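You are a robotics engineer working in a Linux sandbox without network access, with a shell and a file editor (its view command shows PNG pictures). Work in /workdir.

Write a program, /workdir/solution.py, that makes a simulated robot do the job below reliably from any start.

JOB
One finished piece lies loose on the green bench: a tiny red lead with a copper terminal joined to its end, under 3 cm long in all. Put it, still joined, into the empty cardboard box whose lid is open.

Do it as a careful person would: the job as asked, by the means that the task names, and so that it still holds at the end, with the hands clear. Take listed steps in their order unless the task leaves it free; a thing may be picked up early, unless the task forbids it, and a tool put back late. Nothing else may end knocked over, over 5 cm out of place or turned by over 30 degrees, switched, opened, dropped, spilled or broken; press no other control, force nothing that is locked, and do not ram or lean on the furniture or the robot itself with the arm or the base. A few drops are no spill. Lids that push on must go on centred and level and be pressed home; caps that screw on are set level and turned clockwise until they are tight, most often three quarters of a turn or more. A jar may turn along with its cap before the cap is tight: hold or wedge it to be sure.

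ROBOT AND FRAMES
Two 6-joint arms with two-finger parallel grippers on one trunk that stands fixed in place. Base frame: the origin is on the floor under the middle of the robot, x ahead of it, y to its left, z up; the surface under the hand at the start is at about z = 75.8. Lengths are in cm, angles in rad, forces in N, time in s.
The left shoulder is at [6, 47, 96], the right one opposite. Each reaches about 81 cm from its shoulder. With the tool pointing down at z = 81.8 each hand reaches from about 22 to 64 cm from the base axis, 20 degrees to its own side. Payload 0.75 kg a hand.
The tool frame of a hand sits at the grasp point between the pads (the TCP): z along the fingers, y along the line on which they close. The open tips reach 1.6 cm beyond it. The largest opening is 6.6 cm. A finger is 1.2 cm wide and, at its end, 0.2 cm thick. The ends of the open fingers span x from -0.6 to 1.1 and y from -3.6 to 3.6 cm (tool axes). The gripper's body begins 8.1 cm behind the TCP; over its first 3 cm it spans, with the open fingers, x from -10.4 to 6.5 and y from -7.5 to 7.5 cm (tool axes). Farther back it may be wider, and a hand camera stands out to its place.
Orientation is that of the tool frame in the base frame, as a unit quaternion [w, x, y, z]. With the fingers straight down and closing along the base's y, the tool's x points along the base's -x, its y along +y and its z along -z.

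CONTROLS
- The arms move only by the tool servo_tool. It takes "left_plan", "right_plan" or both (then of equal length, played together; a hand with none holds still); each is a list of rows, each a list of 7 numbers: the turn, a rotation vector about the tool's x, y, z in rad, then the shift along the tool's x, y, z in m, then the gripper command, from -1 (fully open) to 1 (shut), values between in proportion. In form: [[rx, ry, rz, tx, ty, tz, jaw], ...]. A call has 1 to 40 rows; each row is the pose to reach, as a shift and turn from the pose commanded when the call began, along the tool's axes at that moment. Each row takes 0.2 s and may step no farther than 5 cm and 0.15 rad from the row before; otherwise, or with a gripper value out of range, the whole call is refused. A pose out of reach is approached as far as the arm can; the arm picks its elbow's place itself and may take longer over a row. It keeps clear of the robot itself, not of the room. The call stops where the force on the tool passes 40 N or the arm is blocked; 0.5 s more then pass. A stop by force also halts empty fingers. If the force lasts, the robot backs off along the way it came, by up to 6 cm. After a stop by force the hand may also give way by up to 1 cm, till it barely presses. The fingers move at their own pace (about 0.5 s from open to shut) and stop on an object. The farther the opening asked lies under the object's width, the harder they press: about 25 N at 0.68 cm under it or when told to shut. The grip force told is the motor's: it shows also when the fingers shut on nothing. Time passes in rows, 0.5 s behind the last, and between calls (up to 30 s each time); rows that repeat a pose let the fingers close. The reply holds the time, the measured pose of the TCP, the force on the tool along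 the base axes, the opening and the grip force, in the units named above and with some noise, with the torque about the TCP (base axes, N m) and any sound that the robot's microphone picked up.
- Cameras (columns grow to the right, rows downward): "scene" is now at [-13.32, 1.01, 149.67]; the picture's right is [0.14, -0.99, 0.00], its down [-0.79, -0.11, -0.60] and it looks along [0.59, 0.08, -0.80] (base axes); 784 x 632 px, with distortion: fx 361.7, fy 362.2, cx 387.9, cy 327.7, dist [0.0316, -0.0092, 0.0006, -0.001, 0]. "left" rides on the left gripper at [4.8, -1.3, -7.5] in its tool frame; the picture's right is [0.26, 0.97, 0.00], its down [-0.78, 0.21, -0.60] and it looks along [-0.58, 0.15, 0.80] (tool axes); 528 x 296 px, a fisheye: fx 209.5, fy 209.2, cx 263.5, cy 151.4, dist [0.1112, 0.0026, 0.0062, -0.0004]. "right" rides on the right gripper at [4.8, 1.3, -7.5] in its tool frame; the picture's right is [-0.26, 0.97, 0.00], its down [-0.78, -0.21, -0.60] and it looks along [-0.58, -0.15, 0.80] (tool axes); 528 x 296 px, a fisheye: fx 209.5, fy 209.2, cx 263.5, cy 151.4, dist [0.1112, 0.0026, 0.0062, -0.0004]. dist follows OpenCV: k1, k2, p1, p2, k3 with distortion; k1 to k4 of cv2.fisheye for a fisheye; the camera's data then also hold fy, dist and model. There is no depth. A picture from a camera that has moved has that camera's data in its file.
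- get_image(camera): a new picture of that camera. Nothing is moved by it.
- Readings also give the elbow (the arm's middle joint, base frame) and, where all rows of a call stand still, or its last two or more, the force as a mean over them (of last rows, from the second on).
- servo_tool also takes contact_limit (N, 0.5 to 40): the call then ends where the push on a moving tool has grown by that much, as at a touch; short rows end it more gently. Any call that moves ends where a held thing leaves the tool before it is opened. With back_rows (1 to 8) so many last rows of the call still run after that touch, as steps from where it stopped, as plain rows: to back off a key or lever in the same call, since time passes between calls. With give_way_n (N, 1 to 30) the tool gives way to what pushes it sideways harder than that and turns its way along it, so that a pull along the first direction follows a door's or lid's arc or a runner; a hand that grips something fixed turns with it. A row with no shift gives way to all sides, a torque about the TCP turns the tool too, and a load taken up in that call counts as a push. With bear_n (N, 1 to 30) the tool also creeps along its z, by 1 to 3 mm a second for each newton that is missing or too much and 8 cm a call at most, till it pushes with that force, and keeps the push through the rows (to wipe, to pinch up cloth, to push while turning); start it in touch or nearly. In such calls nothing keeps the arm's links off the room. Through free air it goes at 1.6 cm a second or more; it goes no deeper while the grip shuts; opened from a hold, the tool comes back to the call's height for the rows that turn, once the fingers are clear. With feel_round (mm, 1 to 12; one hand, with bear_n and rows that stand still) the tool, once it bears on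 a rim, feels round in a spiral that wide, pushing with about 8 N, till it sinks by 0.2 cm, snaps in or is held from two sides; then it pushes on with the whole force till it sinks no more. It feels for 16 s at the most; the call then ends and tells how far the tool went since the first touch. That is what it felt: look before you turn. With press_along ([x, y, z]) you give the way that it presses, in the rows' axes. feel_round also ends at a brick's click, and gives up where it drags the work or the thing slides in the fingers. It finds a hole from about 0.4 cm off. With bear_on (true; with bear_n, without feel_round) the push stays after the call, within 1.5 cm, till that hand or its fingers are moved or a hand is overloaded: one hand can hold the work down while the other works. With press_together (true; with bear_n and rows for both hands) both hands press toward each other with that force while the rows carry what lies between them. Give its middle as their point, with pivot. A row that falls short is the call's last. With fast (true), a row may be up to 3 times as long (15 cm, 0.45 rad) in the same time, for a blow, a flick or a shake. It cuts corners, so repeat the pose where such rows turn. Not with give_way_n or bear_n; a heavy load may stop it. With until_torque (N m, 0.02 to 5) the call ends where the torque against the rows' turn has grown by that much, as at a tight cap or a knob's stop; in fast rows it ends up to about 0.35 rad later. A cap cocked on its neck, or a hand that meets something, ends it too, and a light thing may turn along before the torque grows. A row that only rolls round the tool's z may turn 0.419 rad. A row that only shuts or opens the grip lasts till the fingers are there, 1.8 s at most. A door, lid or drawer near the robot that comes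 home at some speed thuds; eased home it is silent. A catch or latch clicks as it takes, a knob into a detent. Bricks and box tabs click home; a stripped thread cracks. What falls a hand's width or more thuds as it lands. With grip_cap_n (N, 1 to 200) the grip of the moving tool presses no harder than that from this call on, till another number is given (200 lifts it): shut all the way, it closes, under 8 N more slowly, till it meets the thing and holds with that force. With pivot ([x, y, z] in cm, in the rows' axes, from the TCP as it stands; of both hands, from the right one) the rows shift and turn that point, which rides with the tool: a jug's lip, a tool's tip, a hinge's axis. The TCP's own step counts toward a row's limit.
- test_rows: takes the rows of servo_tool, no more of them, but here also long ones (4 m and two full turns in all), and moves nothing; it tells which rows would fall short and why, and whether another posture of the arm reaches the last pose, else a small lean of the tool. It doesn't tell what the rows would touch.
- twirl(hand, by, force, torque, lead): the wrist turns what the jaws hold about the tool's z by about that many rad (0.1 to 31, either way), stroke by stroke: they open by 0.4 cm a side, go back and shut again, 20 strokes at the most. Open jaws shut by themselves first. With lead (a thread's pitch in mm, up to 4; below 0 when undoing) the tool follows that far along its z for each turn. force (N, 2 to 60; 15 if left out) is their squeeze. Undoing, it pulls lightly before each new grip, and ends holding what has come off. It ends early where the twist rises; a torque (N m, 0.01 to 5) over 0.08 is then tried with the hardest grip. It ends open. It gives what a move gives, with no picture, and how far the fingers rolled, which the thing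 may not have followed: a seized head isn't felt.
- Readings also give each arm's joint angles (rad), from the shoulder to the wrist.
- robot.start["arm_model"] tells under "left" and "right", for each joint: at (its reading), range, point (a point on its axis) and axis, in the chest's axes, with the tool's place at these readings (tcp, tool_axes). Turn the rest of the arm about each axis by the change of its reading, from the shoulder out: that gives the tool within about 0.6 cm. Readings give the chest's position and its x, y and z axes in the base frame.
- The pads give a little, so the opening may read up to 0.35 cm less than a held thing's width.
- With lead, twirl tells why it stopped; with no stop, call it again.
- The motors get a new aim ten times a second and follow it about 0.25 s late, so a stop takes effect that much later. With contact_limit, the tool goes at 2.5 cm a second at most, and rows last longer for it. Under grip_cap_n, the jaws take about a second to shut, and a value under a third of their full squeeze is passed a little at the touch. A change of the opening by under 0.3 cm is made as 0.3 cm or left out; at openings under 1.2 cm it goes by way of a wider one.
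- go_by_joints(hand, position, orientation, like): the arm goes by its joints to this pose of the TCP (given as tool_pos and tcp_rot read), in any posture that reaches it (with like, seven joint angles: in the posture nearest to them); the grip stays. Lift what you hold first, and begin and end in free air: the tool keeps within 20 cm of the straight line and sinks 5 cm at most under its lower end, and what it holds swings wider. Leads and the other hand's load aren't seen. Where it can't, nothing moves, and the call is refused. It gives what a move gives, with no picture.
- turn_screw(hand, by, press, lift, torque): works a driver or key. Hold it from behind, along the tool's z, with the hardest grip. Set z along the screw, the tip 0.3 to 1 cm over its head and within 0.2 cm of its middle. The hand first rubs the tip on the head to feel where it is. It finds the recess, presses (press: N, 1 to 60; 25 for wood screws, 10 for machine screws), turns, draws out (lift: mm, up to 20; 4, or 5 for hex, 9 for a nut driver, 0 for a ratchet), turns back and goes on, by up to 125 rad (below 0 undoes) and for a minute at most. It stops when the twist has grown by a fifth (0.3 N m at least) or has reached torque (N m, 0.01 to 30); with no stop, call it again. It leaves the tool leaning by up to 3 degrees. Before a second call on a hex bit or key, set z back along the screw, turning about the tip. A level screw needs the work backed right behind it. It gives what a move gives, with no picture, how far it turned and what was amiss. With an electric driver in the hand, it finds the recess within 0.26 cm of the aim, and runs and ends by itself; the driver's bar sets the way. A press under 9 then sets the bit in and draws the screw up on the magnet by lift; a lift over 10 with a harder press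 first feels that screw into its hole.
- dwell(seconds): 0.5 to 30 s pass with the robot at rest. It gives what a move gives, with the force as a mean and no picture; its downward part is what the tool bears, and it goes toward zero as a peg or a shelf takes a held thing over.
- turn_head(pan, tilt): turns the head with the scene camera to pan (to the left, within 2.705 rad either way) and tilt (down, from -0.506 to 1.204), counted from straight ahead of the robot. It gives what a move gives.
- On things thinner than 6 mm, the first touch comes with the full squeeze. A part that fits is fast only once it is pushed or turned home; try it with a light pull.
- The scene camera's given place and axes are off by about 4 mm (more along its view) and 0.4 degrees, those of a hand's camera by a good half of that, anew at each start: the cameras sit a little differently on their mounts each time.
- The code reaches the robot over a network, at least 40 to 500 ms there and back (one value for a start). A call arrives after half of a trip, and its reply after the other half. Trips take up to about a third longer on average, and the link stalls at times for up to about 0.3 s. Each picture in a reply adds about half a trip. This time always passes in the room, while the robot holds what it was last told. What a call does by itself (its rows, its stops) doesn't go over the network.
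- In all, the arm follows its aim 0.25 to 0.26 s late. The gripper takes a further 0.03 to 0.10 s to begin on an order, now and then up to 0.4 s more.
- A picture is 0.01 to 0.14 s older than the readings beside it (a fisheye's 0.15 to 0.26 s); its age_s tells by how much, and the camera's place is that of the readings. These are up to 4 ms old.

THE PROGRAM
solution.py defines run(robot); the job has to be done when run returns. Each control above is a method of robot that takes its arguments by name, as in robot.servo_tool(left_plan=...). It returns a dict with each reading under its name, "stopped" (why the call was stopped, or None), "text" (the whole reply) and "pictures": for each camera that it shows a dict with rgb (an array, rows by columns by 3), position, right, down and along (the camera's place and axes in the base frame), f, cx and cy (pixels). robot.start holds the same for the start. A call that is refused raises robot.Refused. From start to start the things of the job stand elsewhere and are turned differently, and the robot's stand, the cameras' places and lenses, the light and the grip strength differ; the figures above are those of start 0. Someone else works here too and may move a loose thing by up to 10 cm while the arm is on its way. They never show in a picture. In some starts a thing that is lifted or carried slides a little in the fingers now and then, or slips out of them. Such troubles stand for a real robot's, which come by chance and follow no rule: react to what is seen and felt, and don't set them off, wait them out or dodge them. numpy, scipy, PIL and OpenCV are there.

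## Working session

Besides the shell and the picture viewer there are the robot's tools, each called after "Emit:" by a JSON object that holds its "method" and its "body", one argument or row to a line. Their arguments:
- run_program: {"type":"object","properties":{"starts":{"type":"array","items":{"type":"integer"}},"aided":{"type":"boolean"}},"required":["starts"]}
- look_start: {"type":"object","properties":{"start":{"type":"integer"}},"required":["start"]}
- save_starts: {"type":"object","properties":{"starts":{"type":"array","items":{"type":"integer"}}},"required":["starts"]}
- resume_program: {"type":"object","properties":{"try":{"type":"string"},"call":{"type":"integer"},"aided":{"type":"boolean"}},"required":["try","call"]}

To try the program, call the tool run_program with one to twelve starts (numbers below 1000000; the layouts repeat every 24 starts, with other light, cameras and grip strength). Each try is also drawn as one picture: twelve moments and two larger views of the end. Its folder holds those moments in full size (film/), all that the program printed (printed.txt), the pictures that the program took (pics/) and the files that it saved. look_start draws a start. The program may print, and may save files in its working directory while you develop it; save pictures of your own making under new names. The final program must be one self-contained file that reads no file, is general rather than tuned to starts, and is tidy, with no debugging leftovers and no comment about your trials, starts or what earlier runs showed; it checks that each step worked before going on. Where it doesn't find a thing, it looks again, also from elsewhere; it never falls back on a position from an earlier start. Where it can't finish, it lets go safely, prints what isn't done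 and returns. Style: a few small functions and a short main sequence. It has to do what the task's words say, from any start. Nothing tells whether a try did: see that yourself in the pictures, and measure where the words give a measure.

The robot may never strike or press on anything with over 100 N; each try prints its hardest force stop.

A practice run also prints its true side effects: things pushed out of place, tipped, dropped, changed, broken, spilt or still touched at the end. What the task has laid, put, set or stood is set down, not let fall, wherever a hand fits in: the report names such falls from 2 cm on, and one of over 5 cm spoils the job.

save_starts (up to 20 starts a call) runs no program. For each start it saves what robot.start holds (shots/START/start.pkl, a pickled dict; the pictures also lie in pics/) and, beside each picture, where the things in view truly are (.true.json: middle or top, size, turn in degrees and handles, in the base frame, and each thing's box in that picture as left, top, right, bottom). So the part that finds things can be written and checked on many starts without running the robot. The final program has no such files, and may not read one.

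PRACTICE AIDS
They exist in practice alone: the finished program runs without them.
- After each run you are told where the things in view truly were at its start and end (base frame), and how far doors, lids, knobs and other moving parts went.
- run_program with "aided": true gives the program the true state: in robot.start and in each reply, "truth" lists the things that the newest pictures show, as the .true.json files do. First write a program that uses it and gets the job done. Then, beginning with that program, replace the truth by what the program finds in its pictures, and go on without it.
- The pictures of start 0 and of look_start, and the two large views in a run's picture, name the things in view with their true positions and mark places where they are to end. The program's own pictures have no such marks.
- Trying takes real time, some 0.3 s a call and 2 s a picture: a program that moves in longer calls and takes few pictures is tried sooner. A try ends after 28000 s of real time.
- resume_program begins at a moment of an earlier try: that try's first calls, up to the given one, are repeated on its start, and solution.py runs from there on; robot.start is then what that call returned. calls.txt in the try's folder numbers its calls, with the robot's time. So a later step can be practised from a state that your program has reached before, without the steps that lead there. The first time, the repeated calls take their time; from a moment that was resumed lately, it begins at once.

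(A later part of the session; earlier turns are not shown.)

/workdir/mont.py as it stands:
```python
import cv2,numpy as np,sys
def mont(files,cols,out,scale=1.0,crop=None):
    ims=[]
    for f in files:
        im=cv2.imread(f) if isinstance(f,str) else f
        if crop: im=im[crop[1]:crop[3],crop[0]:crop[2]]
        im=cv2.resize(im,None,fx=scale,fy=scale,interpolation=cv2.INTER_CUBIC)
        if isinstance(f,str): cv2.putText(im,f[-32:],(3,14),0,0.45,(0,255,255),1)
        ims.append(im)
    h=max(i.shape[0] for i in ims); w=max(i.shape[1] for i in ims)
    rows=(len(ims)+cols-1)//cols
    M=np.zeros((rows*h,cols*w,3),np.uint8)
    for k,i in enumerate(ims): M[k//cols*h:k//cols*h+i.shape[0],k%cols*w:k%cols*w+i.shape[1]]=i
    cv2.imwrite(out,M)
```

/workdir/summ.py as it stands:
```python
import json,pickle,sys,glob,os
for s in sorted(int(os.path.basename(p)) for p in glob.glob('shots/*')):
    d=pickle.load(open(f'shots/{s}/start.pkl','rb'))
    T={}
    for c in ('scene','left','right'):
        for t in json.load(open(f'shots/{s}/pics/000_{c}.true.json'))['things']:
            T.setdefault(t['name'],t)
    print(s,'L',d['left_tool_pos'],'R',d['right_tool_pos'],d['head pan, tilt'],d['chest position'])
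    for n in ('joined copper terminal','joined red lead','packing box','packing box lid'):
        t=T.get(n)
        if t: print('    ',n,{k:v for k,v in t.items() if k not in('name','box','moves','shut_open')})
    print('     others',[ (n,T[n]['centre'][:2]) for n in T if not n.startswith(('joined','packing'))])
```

View /workdir/v/a.png

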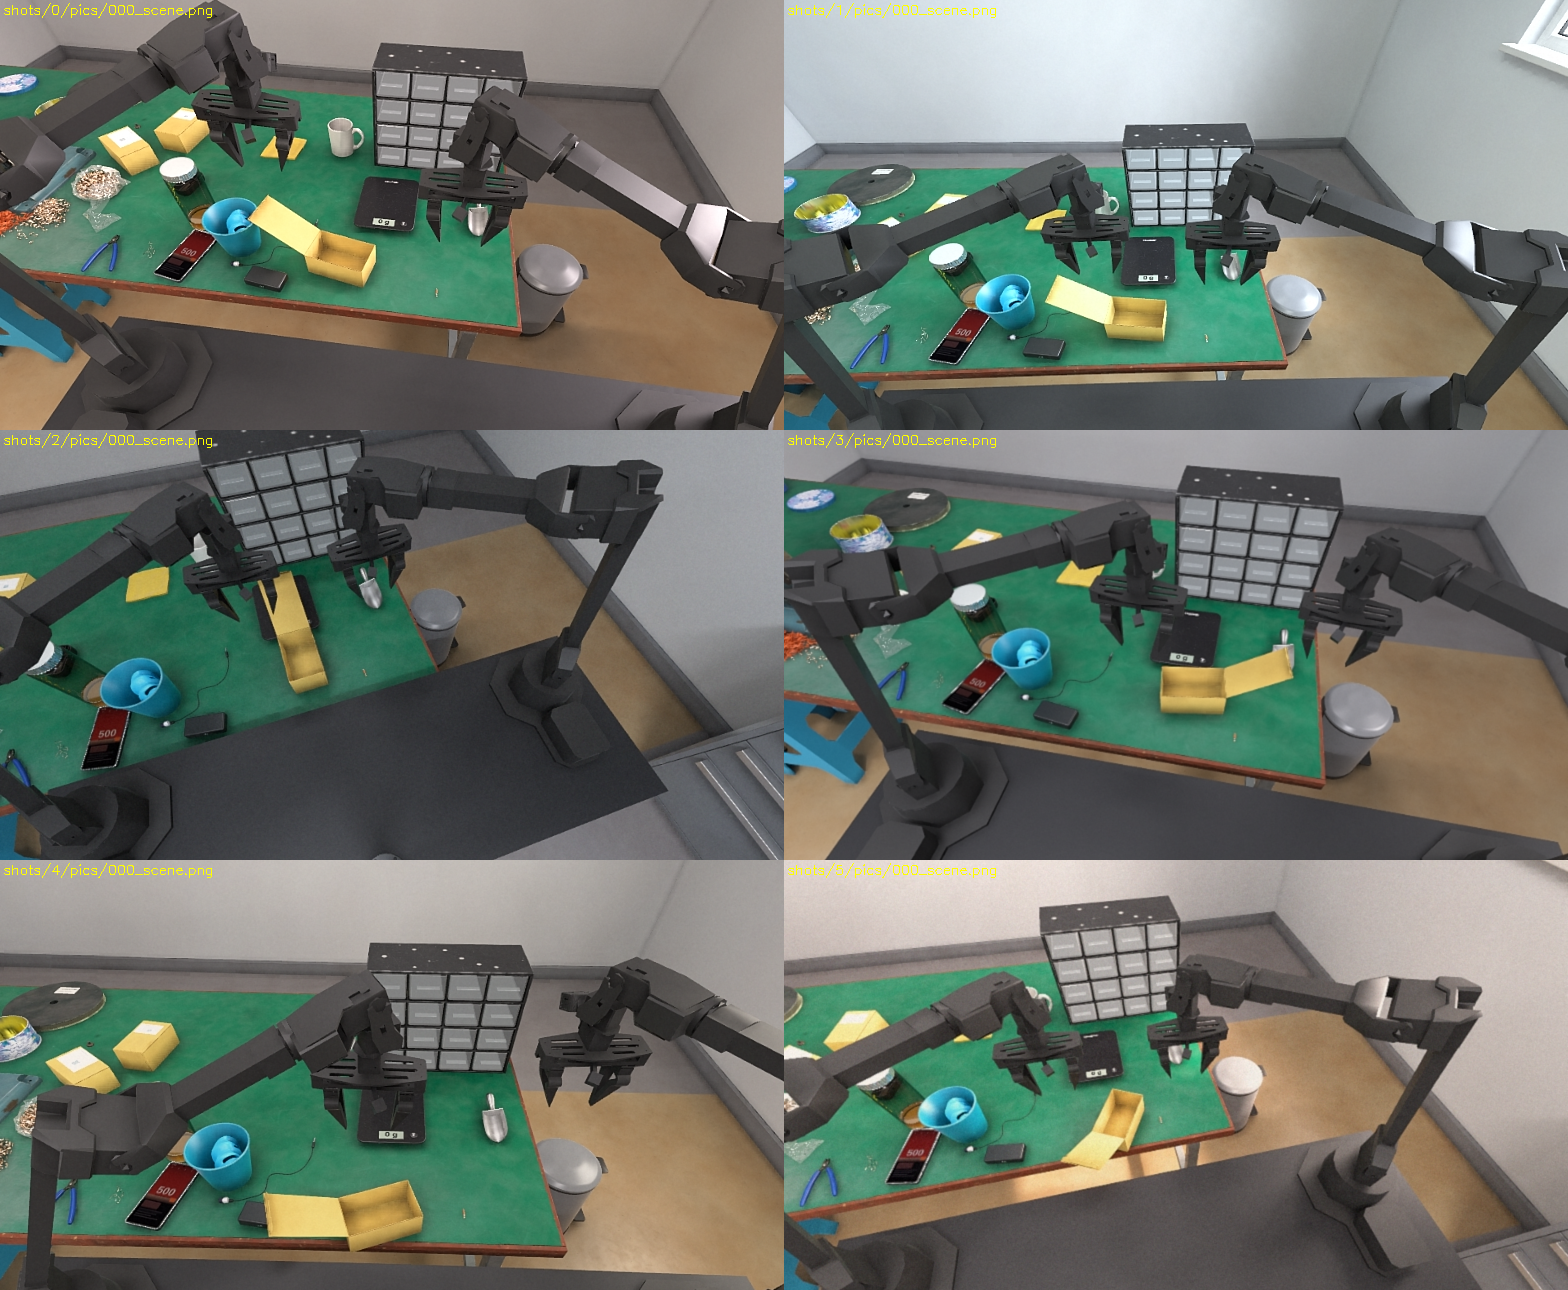

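View /workdir/v/b.png

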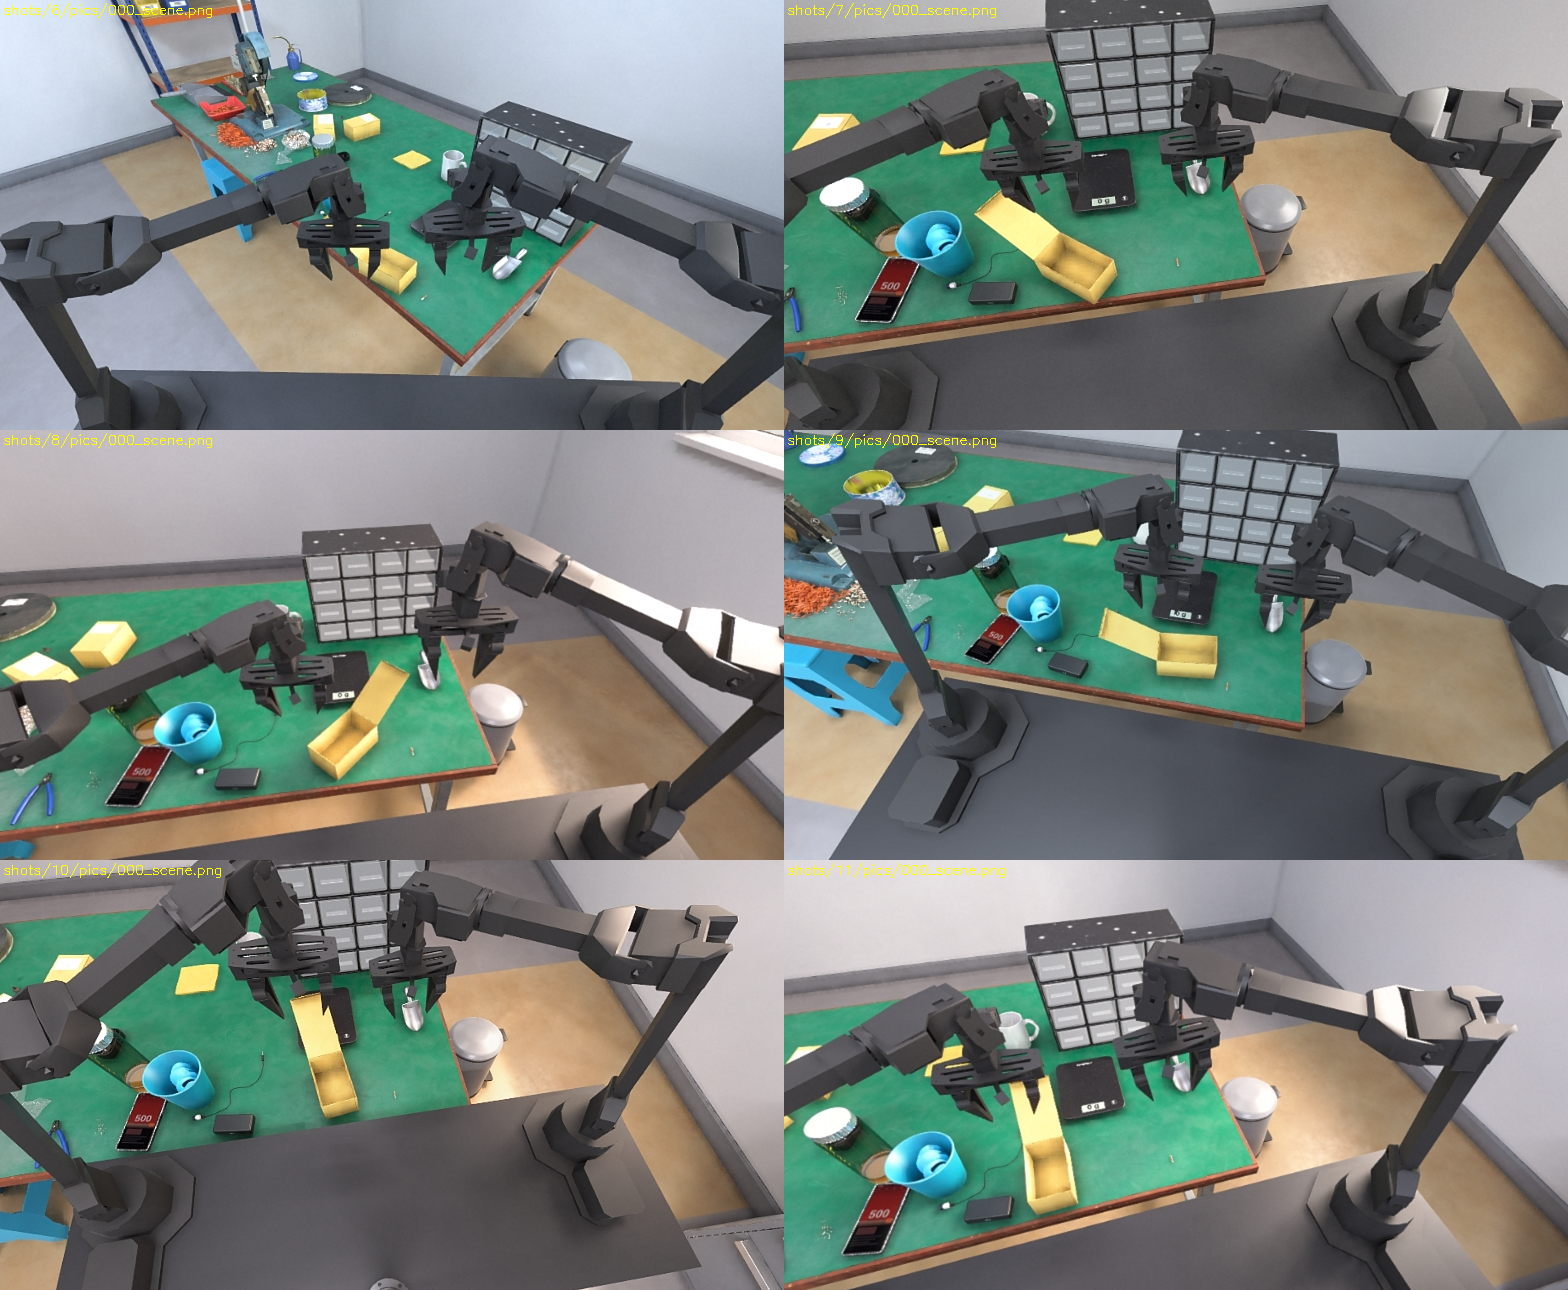

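View /workdir/v/c.png

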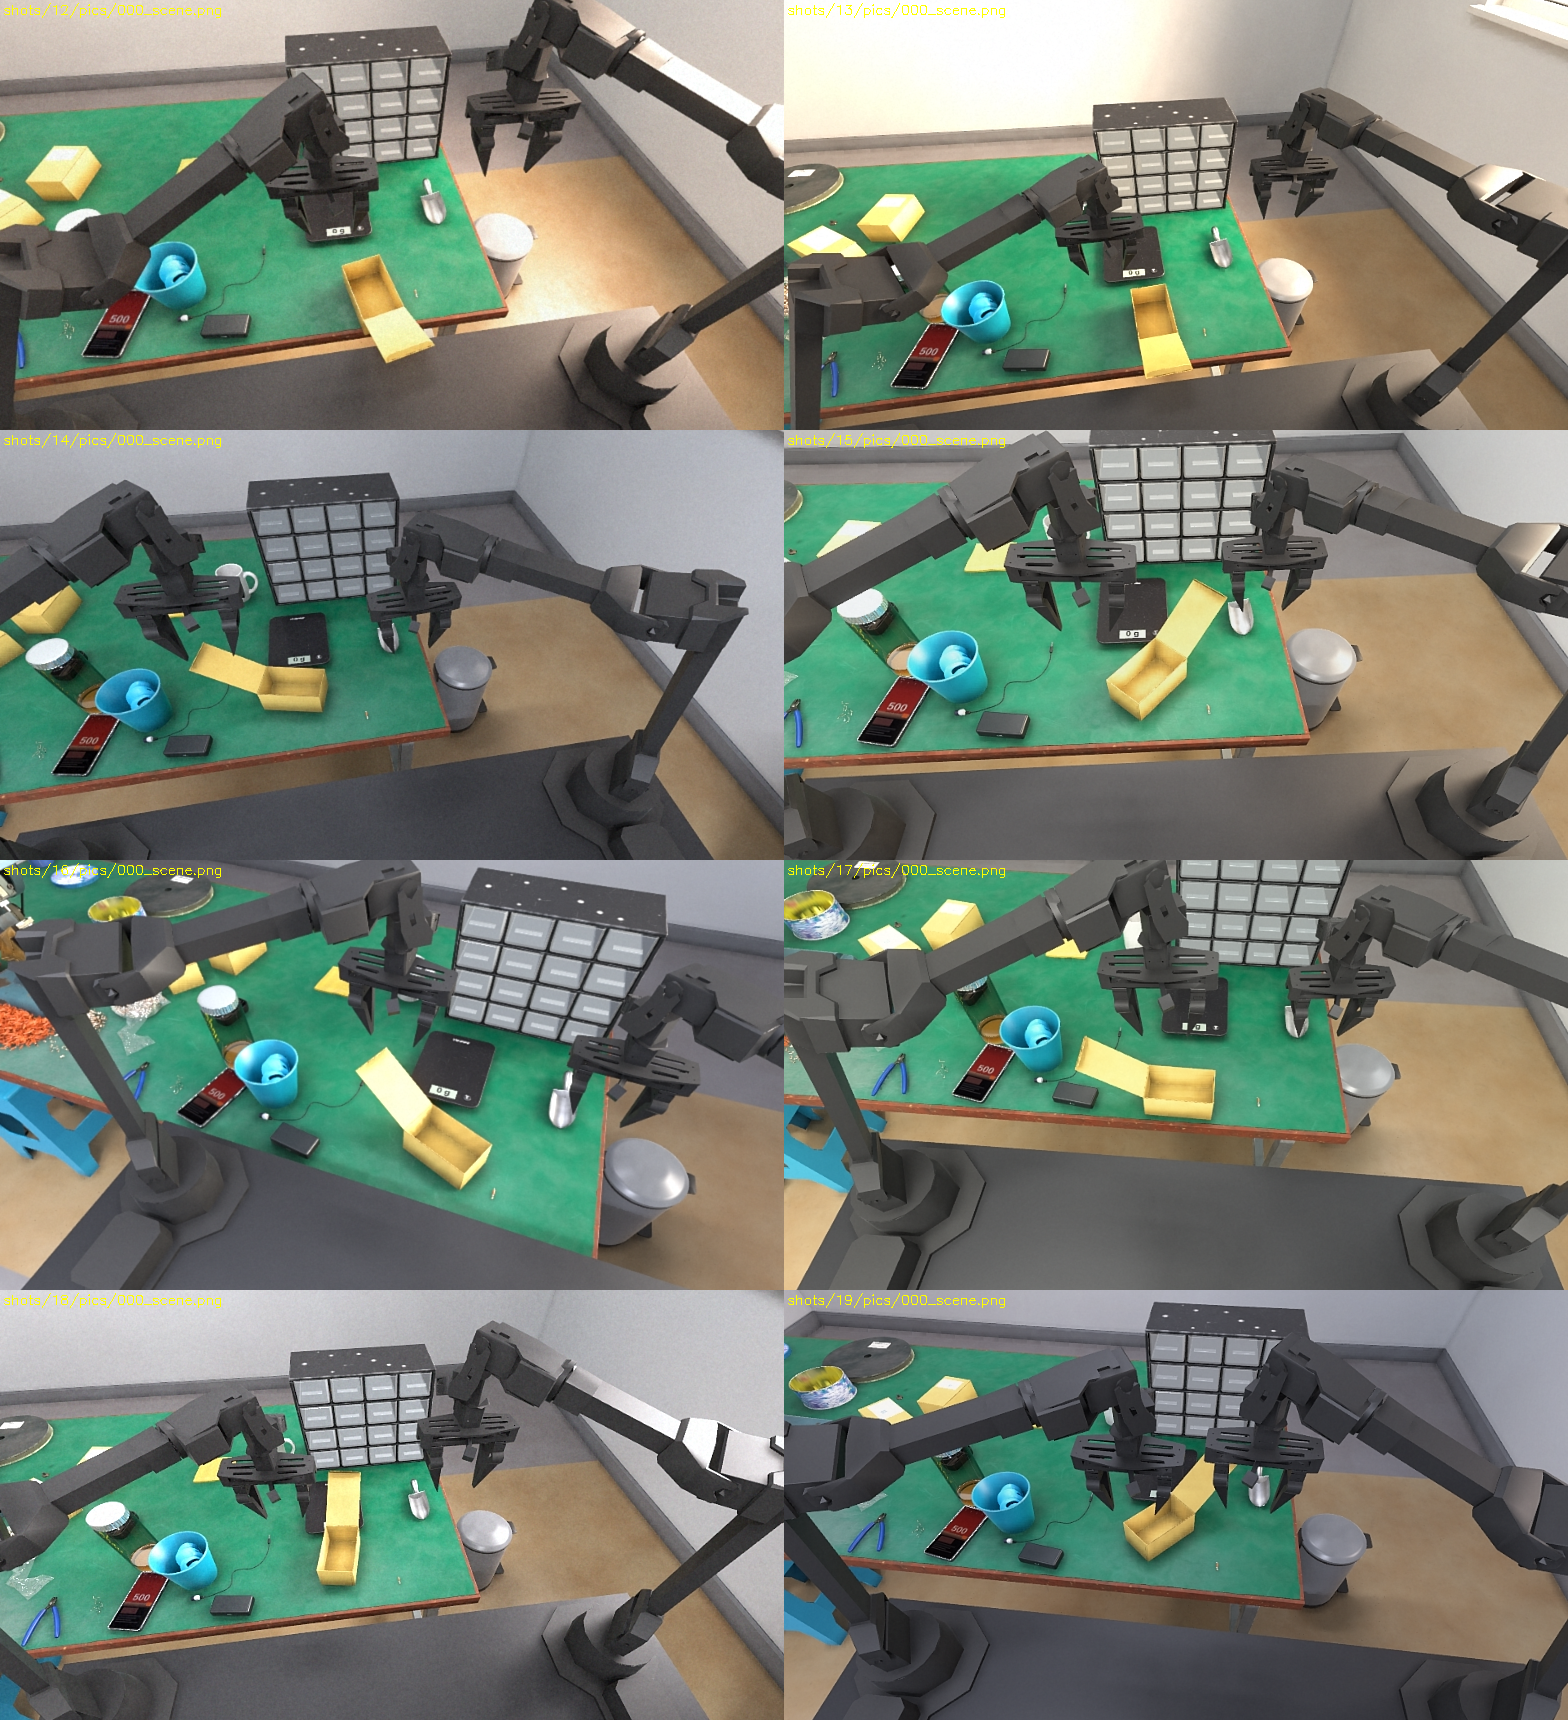

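Emit:
{"method": "save_starts", "body": {
  "starts": [20,21,22,23,24,25,26,27,28,29,30,31,32,33,34,35,36,37,38,39]
}}

```text
shots/20: start.pkl, pics/000_scene.true.json, pics/000_right.true.json, pics/000_left.true.json
shots/21: start.pkl, pics/000_scene.true.json, pics/000_right.true.json, pics/000_left.true.json
shots/22: start.pkl, pics/000_scene.true.json, pics/000_right.true.json, pics/000_left.true.json
shots/23: start.pkl, pics/000_scene.true.json, pics/000_right.true.json, pics/000_left.true.json
shots/24: start.pkl, pics/000_scene.true.json, pics/000_right.true.json, pics/000_left.true.json
shots/25: start.pkl, pics/000_scene.true.json, pics/000_right.true.json, pics/000_left.true.json
shots/26: start.pkl, pics/000_scene.true.json, pics/000_right.true.json, pics/000_left.true.json
shots/27: start.pkl, pics/000_scene.true.json, pics/000_right.true.json, pics/000_left.true.json
shots/28: start.pkl, pics/000_scene.true.json, pics/000_right.true.json, pics/000_left.true.json
shots/29: start.pkl, pics/000_scene.true.json, pics/000_right.true.json, pics/000_left.true.json
shots/30: start.pkl, pics/000_scene.true.json, pics/000_right.true.json, pics/000_left.true.json
shots/31: start.pkl, pics/000_scene.true.json, pics/000_right.true.json, pics/000_left.true.json
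shots/32: start.pkl, pics/000_scene.true.json, pics/000_right.true.json, pics/000_left.true.json
shots/33: start.pkl, pics/000_scene.true.json, pics/000_right.true.json, pics/000_left.true.json
shots/34: start.pkl, pics/000_scene.true.json, pics/000_right.true.json, pics/000_left.true.json
shots/35: start.pkl, pics/000_scene.true.json, pics/000_right.true.json, pics/000_left.true.json
shots/36: start.pkl, pics/000_scene.true.json, pics/000_right.true.json, pics/000_left.true.json
shots/37: start.pkl, pics/000_scene.true.json, pics/000_right.true.json, pics/000_left.true.json
shots/38: start.pkl, pics/000_scene.true.json, pics/000_right.true.json, pics/000_left.true.json
shots/39: start.pkl, pics/000_scene.true.json, pics/000_right.true.json, pics/000_left.true.json
```

```bash
cd /workdir; python3 summ.py | grep -v others | sed -n '/^20 /,$p' | cut -c1-150; python3 -c "
from mont import *
mont([f'shots/{s}/pics/000_scene.png' for s in (20,21,22,23,24,30)],2,'v/a.png',1.0,(0,50,784,480))
mont([f'shots/{s}/pics/000_right.png' for s in (0,2,3,6,7,9,11,12,13)],3,'v/b.png',1.0)
"
```

```text
20 L [32.9, 13.03, 101.01] R [33.64, -11.11, 101.0] [0.41, 0.927] [-0.0, -0.01, 96.01]
     packing box {'centre': [54.2, 3.3, 79.2], 'size': [9.0, 15.0, 6.5], 'yaw': -36.0, 'tilt': 0, 'foot_top_z': [76.0, 82.5]}
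     packing box lid {'centre': [62.5, 14.8, 86.4], 'handles': [[66.1, 19.8, 89.9]], 'axis': [-0.81, 0.58, 0.0], 'pivot': [58.6, 9.3, 82.5], 'now': 15
21 L [28.93, 2.77, 107.11] R [29.97, -18.83, 111.4] [0.051, 1.105] [0.01, 0.01, 96.01]
     packing box {'centre': [31.9, 1.1, 79.2], 'size': [9.0, 15.0, 6.5], 'yaw': 80.0, 'tilt': 0, 'foot_top_z': [76.0, 82.5]}
     packing box lid {'centre': [17.8, 3.5, 86.4], 'handles': [[11.7, 4.5, 89.9]], 'axis': [-0.17, -0.99, 0.0], 'pivot': [24.5, 2.4, 82.5], 'now': 150
22 L [34.2, 9.2, 101.01] R [31.52, -16.16, 110.85] [-0.152, 0.841] [-0.02, -0.01, 95.98]
     packing box {'centre': [35.5, 3.6, 79.2], 'size': [9.0, 15.0, 6.5], 'yaw': 4.0, 'tilt': 0, 'foot_top_z': [76.0, 82.5]}
     packing box lid {'centre': [34.4, 17.8, 86.4], 'handles': [[34.0, 24.0, 89.9]], 'axis': [-1.0, -0.07, 0.0], 'pivot': [34.9, 11.1, 82.5], 'now': 1
23 L [32.54, 14.02, 103.91] R [27.51, -9.14, 105.48] [0.463, 1.14] [-0.0, 0.02, 96.0]
     joined red lead {'centre': [33.1, -4.9, 76.2], 'size': [0.3, 0.5, 1.8], 'yaw': 0.0, 'tilt': 87, 'foot_top_z': [76.0, 76.4]}
     packing box {'centre': [40.2, 10.3, 79.2], 'size': [9.0, 15.0, 6.5], 'yaw': -161.0, 'tilt': 0, 'foot_top_z': [76.0, 82.5]}
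     packing box lid {'centre': [44.8, -3.2, 86.4], 'handles': [[46.8, -9.1, 89.9]], 'axis': [0.95, 0.32, 0.0], 'pivot': [42.6, 3.2, 82.5], 'now': 150
24 L [29.08, 20.34, 113.13] R [34.4, -8.34, 100.93] [-0.03, 0.773] [-0.01, -0.01, 95.99]
     packing box {'centre': [42.7, 19.5, 79.2], 'size': [9.0, 15.0, 6.5], 'yaw': -12.0, 'tilt': 0, 'foot_top_z': [76.0, 82.5]}
     packing box lid {'centre': [45.6, 33.5, 86.4], 'handles': [[46.9, 39.5, 89.9]], 'axis': [-0.98, 0.2, 0.0], 'pivot': [44.2, 26.8, 82.5], 'now': 15
25 L [27.7, 8.6, 105.51] R [33.41, -11.74, 103.75] [0.117, 1.073] [0.01, -0.0, 96.0]
     packing box {'centre': [37.4, 8.5, 79.2], 'size': [9.0, 15.0, 6.5], 'yaw': -6.0, 'tilt': 0, 'foot_top_z': [76.0, 82.5]}
     packing box lid {'centre': [39.0, 22.7, 86.4], 'handles': [[39.7, 28.8, 89.9]], 'axis': [-0.99, 0.11, 0.0], 'pivot': [38.2, 16.0, 82.5], 'now': 1
26 L [32.7, 13.54, 100.99] R [31.27, -16.57, 107.73] [-0.23, 0.976] [-0.0, -0.01, 95.99]
     joined copper terminal {'centre': [27.0, -10.0, 76.3], 'size': [0.5, 0.3, 1.1], 'yaw': 0.0, 'tilt': 87, 'foot_top_z': [76.0, 76.5]}
     joined red lead {'centre': [28.1, -9.9, 76.2], 'size': [0.3, 0.5, 1.8], 'yaw': 0.0, 'tilt': 87, 'foot_top_z': [76.0, 76.4]}
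     packing box {'centre': [35.0, 4.9, 79.2], 'size': [9.0, 15.0, 6.5], 'yaw': -89.0, 'tilt': 0, 'foot_top_z': [76.0, 82.5]}
     packing box lid {'centre': [49.3, 5.1, 86.4], 'handles': [[55.4, 5.3, 89.9]], 'axis': [-0.02, 1.0, 0.0], 'pivot': [42.5, 5.0, 82.5], 'now': 150.0
27 L [37.59, 18.34, 101.06] R [32.36, -14.41, 101.03] [-0.169, 1.124] [-0.0, 0.01, 95.99]
     joined copper terminal {'centre': [32.0, -5.0, 76.3], 'size': [0.5, 0.3, 1.1], 'yaw': 0.0, 'tilt': 87, 'foot_top_z': [76.0, 76.5]}
     joined red lead {'centre': [33.1, -4.9, 76.2], 'size': [0.3, 0.5, 1.8], 'yaw': 0.0, 'tilt': 87, 'foot_top_z': [76.0, 76.4]}
     packing box {'centre': [42.0, 6.4, 79.2], 'size': [9.0, 15.0, 6.5], 'yaw': -171.0, 'tilt': 0, 'foot_top_z': [76.0, 82.5]}
     packing box lid {'centre': [44.2, -7.7, 86.4], 'handles': [[45.1, -13.8, 89.9]], 'axis': [0.99, 0.15, 0.0], 'pivot': [43.1, -1.0, 82.5], 'now': 1
28 L [28.72, 4.12, 107.03] R [33.31, -25.29, 109.21] [-0.253, 1.201] [-0.01, 0.0, 96.0]
     packing box {'centre': [29.9, 2.8, 79.2], 'size': [9.0, 15.0, 6.5], 'yaw': 19.0, 'tilt': 0, 'foot_top_z': [76.0, 82.5]}
     packing box lid {'centre': [25.2, 16.3, 86.4], 'handles': [[23.1, 22.1, 89.9]], 'axis': [-0.94, -0.33, 0.0], 'pivot': [27.4, 9.9, 82.5], 'now': 1
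29 L [34.01, 10.04, 104.09] R [35.79, -21.71, 104.44] [0.099, 0.894] [0.0, 0.0, 96.0]
     packing box {'centre': [38.2, 1.3, 79.2], 'size': [9.0, 15.0, 6.5], 'yaw': 62.0, 'tilt': 0, 'foot_top_z': [76.0, 82.5]}
     packing box lid {'centre': [25.6, 7.9, 86.4], 'handles': [[20.1, 10.8, 89.9]], 'axis': [-0.47, -0.89, 0.0], 'pivot': [31.6, 4.8, 82.5], 'now': 15
30 L [28.14, 7.13, 105.62] R [31.04, -17.04, 107.83] [0.101, 0.792] [-0.0, -0.01, 96.01]
     packing box {'centre': [53.0, 1.9, 79.2], 'size': [9.0, 15.0, 6.5], 'yaw': -35.0, 'tilt': 0, 'foot_top_z': [76.0, 82.5]}
     packing box lid {'centre': [61.1, 13.6, 86.4], 'handles': [[64.6, 18.7, 89.9]], 'axis': [-0.82, 0.57, 0.0], 'pivot': [57.2, 8.1, 82.5], 'now': 15
31 L [33.25, 12.28, 101.04] R [32.58, -13.94, 101.03] [0.12, 1.038] [-0.0, 0.0, 96.01]
     joined red lead {'centre': [33.1, -9.9, 76.2], 'size': [0.3, 0.5, 1.8], 'yaw': 0.0, 'tilt': 87, 'foot_top_z': [76.0, 76.4]}
     packing box {'centre': [32.8, 13.1, 79.2], 'size': [9.0, 15.0, 6.5], 'yaw': -40.0, 'tilt': 0, 'foot_top_z': [76.0, 82.5]}
     packing box lid {'centre': [41.9, 24.1, 86.4], 'handles': [[45.8, 28.9, 89.9]], 'axis': [-0.77, 0.64, 0.0], 'pivot': [37.6, 18.9, 82.5], 'now': 1
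32 L [34.58, 7.44, 100.96] R [30.76, -17.64, 108.22] [0.255, 1.115] [-0.0, -0.01, 96.0]
     packing box {'centre': [40.5, 1.7, 79.2], 'size': [9.0, 15.0, 6.5], 'yaw': -137.0, 'tilt': 0, 'foot_top_z': [76.0, 82.5]}
     packing box lid {'centre': [50.3, -8.7, 86.4], 'handles': [[54.5, -13.2, 89.9]], 'axis': [0.73, 0.68, 0.0], 'pivot': [45.6, -3.8, 82.5], 'now': 1
33 L [26.58, 11.75, 106.91] R [31.64, -15.89, 108.07] [-0.028, 1.044] [-0.0, -0.0, 96.01]
     packing box {'centre': [38.1, 6.7, 79.2], 'size': [9.0, 15.0, 6.5], 'yaw': 7.0, 'tilt': 0, 'foot_top_z': [76.0, 82.5]}
     packing box lid {'centre': [36.4, 20.9, 86.4], 'handles': [[35.7, 27.0, 89.9]], 'axis': [-0.99, -0.12, 0.0], 'pivot': [37.2, 14.1, 82.5], 'now': 
34 L [34.18, 9.4, 104.02] R [36.83, -19.88, 104.06] [-0.248, 1.101] [-0.01, 0.01, 96.0]
     joined copper terminal {'centre': [27.0, -10.0, 76.3], 'size': [0.5, 0.3, 1.1], 'yaw': 0.0, 'tilt': 87, 'foot_top_z': [76.0, 76.5]}
     joined red lead {'centre': [28.1, -9.9, 76.2], 'size': [0.3, 0.5, 1.8], 'yaw': 0.0, 'tilt': 87, 'foot_top_z': [76.0, 76.4]}
     packing box {'centre': [31.6, 5.7, 79.2], 'size': [9.0, 15.0, 6.5], 'yaw': -82.0, 'tilt': 0, 'foot_top_z': [76.0, 82.5]}
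     packing box lid {'centre': [45.7, 7.7, 86.4], 'handles': [[51.8, 8.6, 89.9]], 'axis': [-0.14, 0.99, 0.0], 'pivot': [39.0, 6.8, 82.5], 'now': 150.
35 L [33.89, 10.42, 103.23] R [36.54, -20.45, 104.23] [-0.208, 0.988] [-0.01, 0.0, 96.01]
     joined copper terminal {'centre': [32.0, -15.0, 76.3], 'size': [0.5, 0.3, 1.1], 'yaw': 0.0, 'tilt': 87, 'foot_top_z': [76.0, 76.5]}
     joined red lead {'centre': [33.1, -14.9, 76.2], 'size': [0.3, 0.5, 1.8], 'yaw': 0.0, 'tilt': 87, 'foot_top_z': [76.0, 76.4]}
     packing box {'centre': [34.4, 13.2, 79.2], 'size': [9.0, 15.0, 6.5], 'yaw': -88.0, 'tilt': 0, 'foot_top_z': [76.0, 82.5]}
     packing box lid {'centre': [48.7, 13.6, 86.4], 'handles': [[54.8, 13.7, 89.9]], 'axis': [-0.03, 1.0, 0.0], 'pivot': [41.9, 13.4, 82.5], 'now': 15
36 L [35.43, 0.67, 100.8] R [40.7, -37.06, 105.09] [-0.424, 0.908] [0.0, -0.01, 96.0]
     joined copper terminal {'centre': [32.0, -15.0, 76.3], 'size': [0.5, 0.3, 1.1], 'yaw': 0.0, 'tilt': 87, 'foot_top_z': [76.0, 76.5]}
     joined red lead {'centre': [33.1, -14.9, 76.2], 'size': [0.3, 0.5, 1.8], 'yaw': 0.0, 'tilt': 87, 'foot_top_z': [76.0, 76.4]}
     packing box {'centre': [32.3, -4.8, 79.2], 'size': [9.0, 15.0, 6.5], 'yaw': 102.0, 'tilt': 0, 'foot_top_z': [76.0, 82.5]}
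     packing box lid {'centre': [18.3, -7.7, 86.4], 'handles': [[12.3, -9.0, 89.9]], 'axis': [0.21, -0.98, 0.0], 'pivot': [25.0, -6.4, 82.5], 'now': 1
37 L [34.49, 8.05, 101.0] R [40.68, -33.83, 108.08] [0.003, 0.913] [0.01, -0.02, 96.01]
     joined copper terminal {'centre': [32.0, -15.0, 76.3], 'size': [0.5, 0.3, 1.1], 'yaw': 0.0, 'tilt': 87, 'foot_top_z': [76.0, 76.5]}
     joined red lead {'centre': [33.1, -14.9, 76.2], 'size': [0.3, 0.5, 1.8], 'yaw': 0.0, 'tilt': 87, 'foot_top_z': [76.0, 76.4]}
     packing box {'centre': [36.6, -2.8, 79.2], 'size': [9.0, 15.0, 6.5], 'yaw': 94.0, 'tilt': 0, 'foot_top_z': [76.0, 82.5]}
     packing box lid {'centre': [22.3, -3.7, 86.4], 'handles': [[16.2, -4.1, 89.9]], 'axis': [0.06, -1.0, 0.0], 'pivot': [29.1, -3.3, 82.5], 'now': 15
38 L [30.91, 17.28, 107.37] R [34.27, -8.8, 100.92] [-0.049, 0.798] [-0.01, 0.01, 96.0]
     packing box {'centre': [46.7, 12.2, 79.2], 'size': [9.0, 15.0, 6.5], 'yaw': -13.0, 'tilt': 0, 'foot_top_z': [76.0, 82.5]}
     packing box lid {'centre': [49.9, 26.1, 86.4], 'handles': [[51.3, 32.1, 89.9]], 'axis': [-0.97, 0.22, 0.0], 'pivot': [48.4, 19.5, 82.5], 'now': 1
39 L [27.66, 8.85, 107.19] R [37.34, -24.78, 105.52] [-0.213, 0.737] [-0.0, 0.01, 96.0]
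     joined copper terminal {'centre': [32.0, -10.0, 76.3], 'size': [0.5, 0.3, 1.1], 'yaw': 0.0, 'tilt': 87, 'foot_top_z': [76.0, 76.5]}
     packing box {'centre': [39.2, 2.5, 79.2], 'size': [9.0, 15.0, 6.5], 'yaw': -133.0, 'tilt': 0, 'foot_top_z': [76.0, 82.5]}
     packing box lid {'centre': [49.6, -7.2, 86.4], 'handles': [[54.2, -11.4, 89.9]], 'axis': [0.68, 0.73, 0.0], 'pivot': [44.7, -2.6, 82.5], 'now': 1
```

View /workdir/v/a.png

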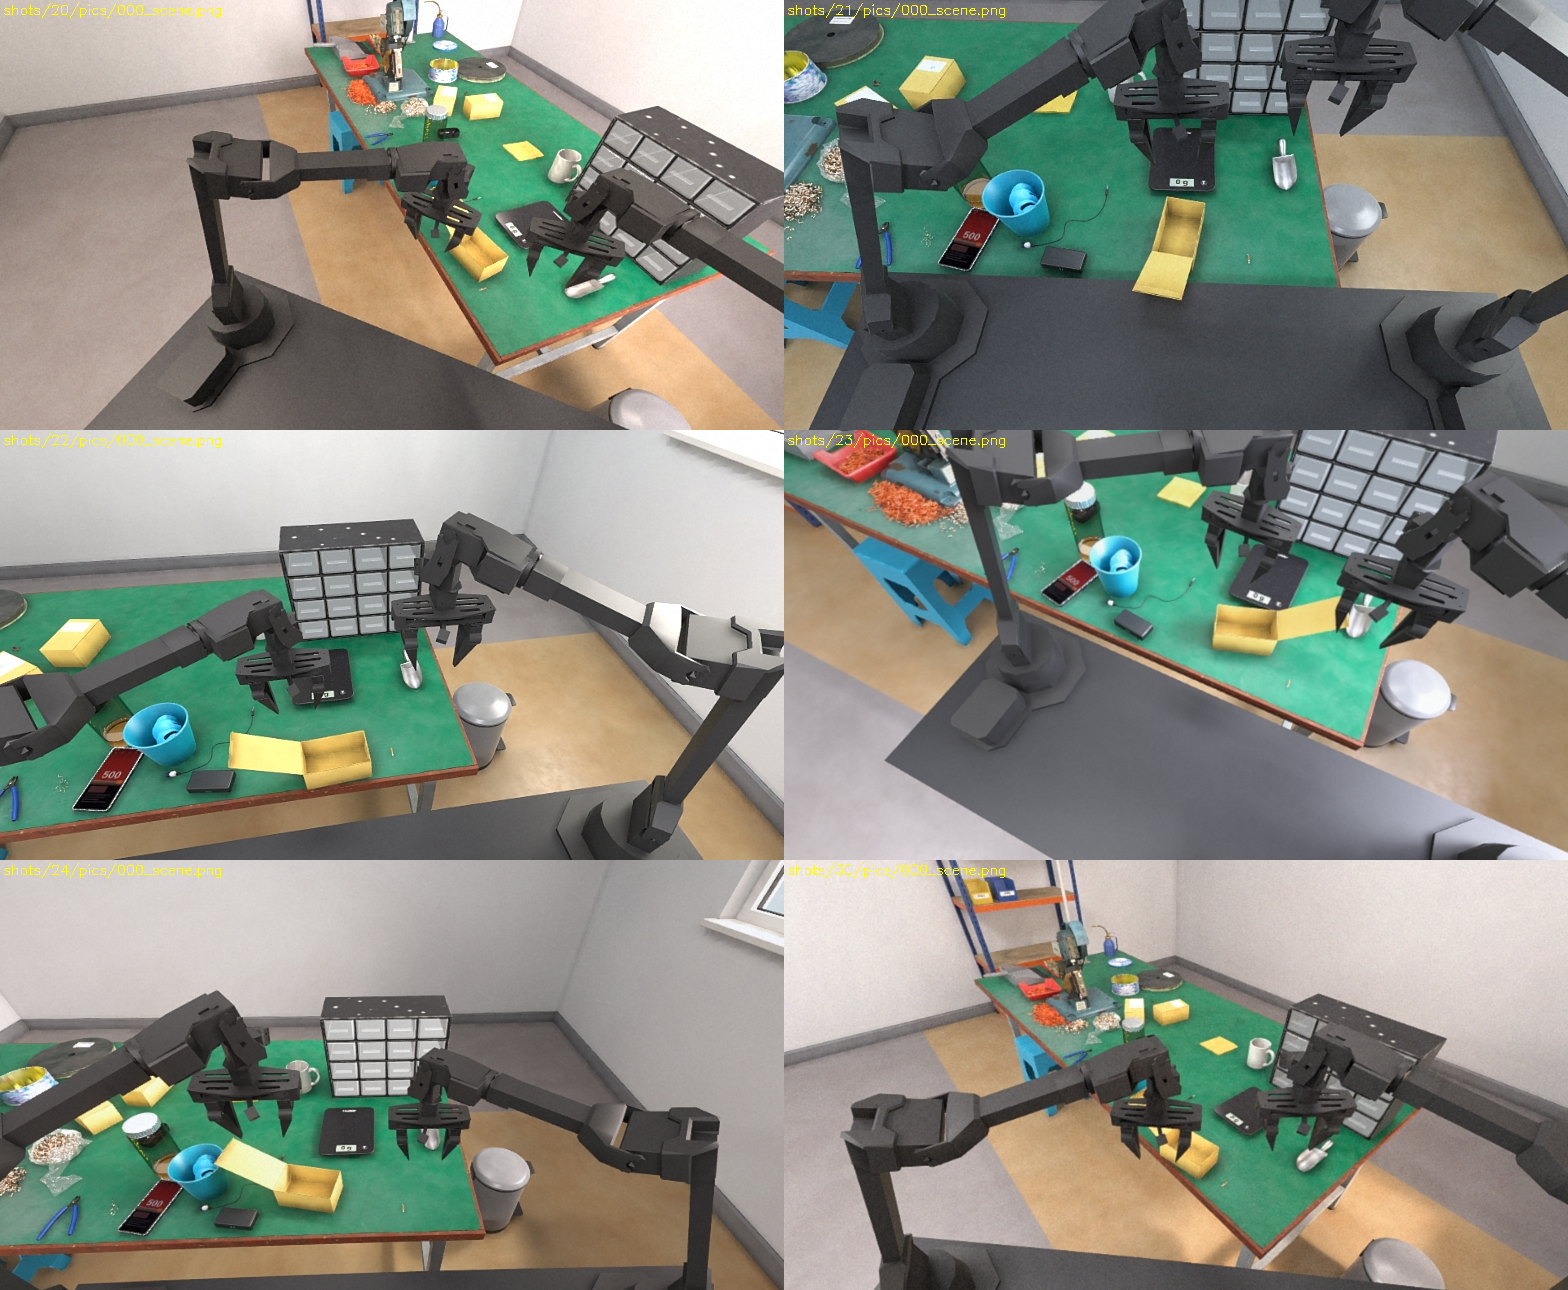

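View /workdir/v/b.png

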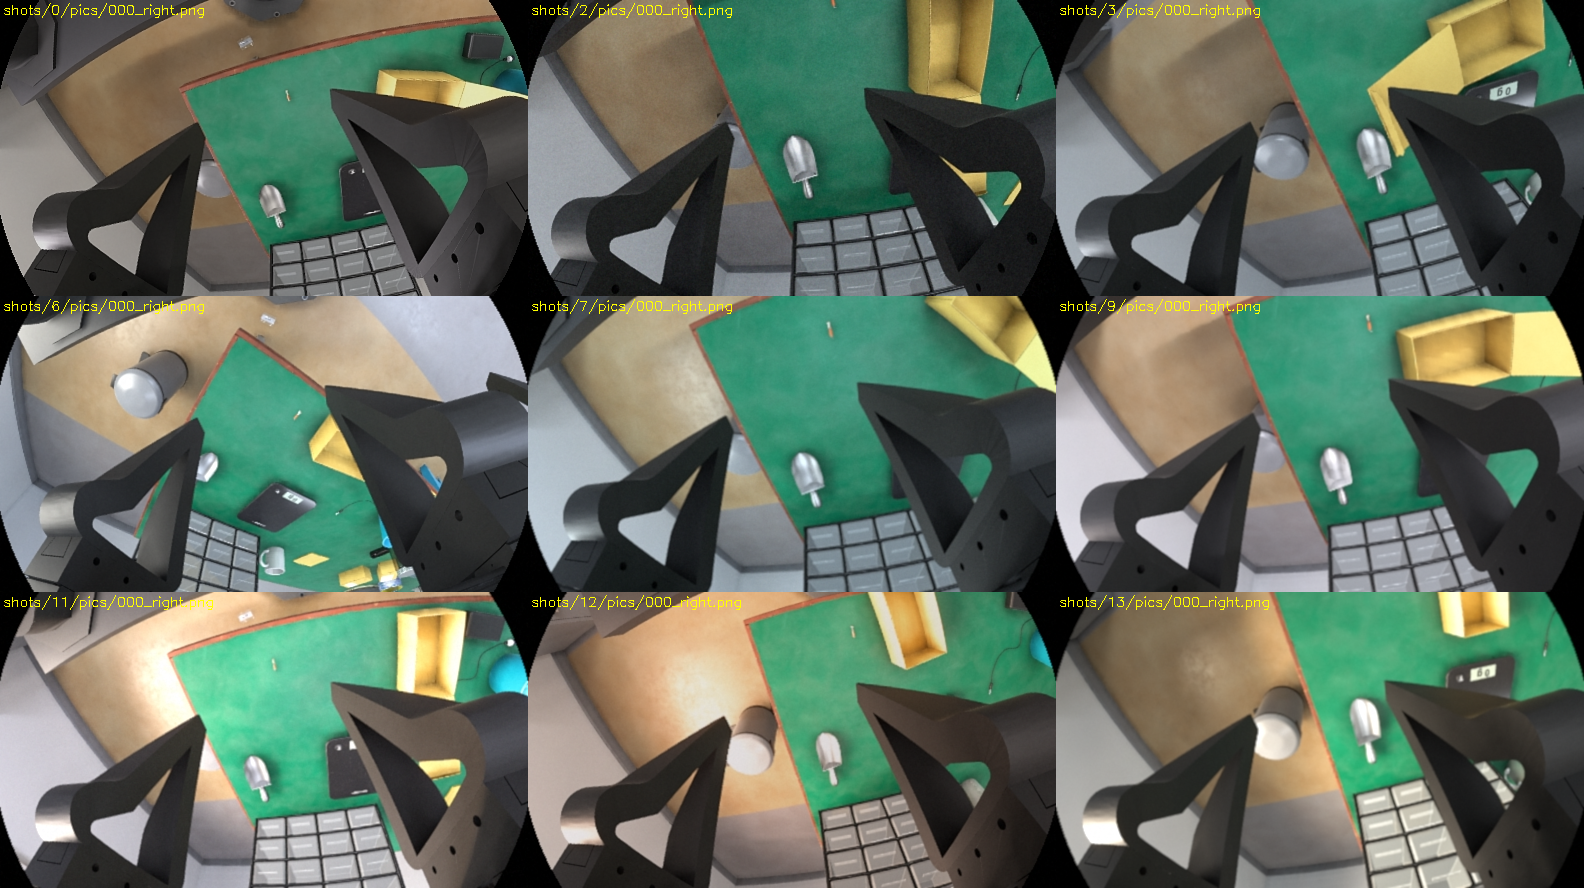

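```bash
cd /workdir; python3 -c "
from mont import *
import cv2
def c(f,x0,y0,x1,y1,s): return cv2.resize(cv2.imread(f)[y0:y1,x0:x1],None,fx=s,fy=s,interpolation=cv2.INTER_CUBIC)
mont([c('shots/0/pics/000_scene.png',160,40,340,240,3.5),c('shots/12/pics/000_scene.png',440,30,620,230,3.5),c('shots/7/pics/000_right.png',270,10,330,70,10),c('shots/0/pics/000_scene.png',407,313,467,373,10)],2,'v/a.png')
"
```

```text
(no output)
```

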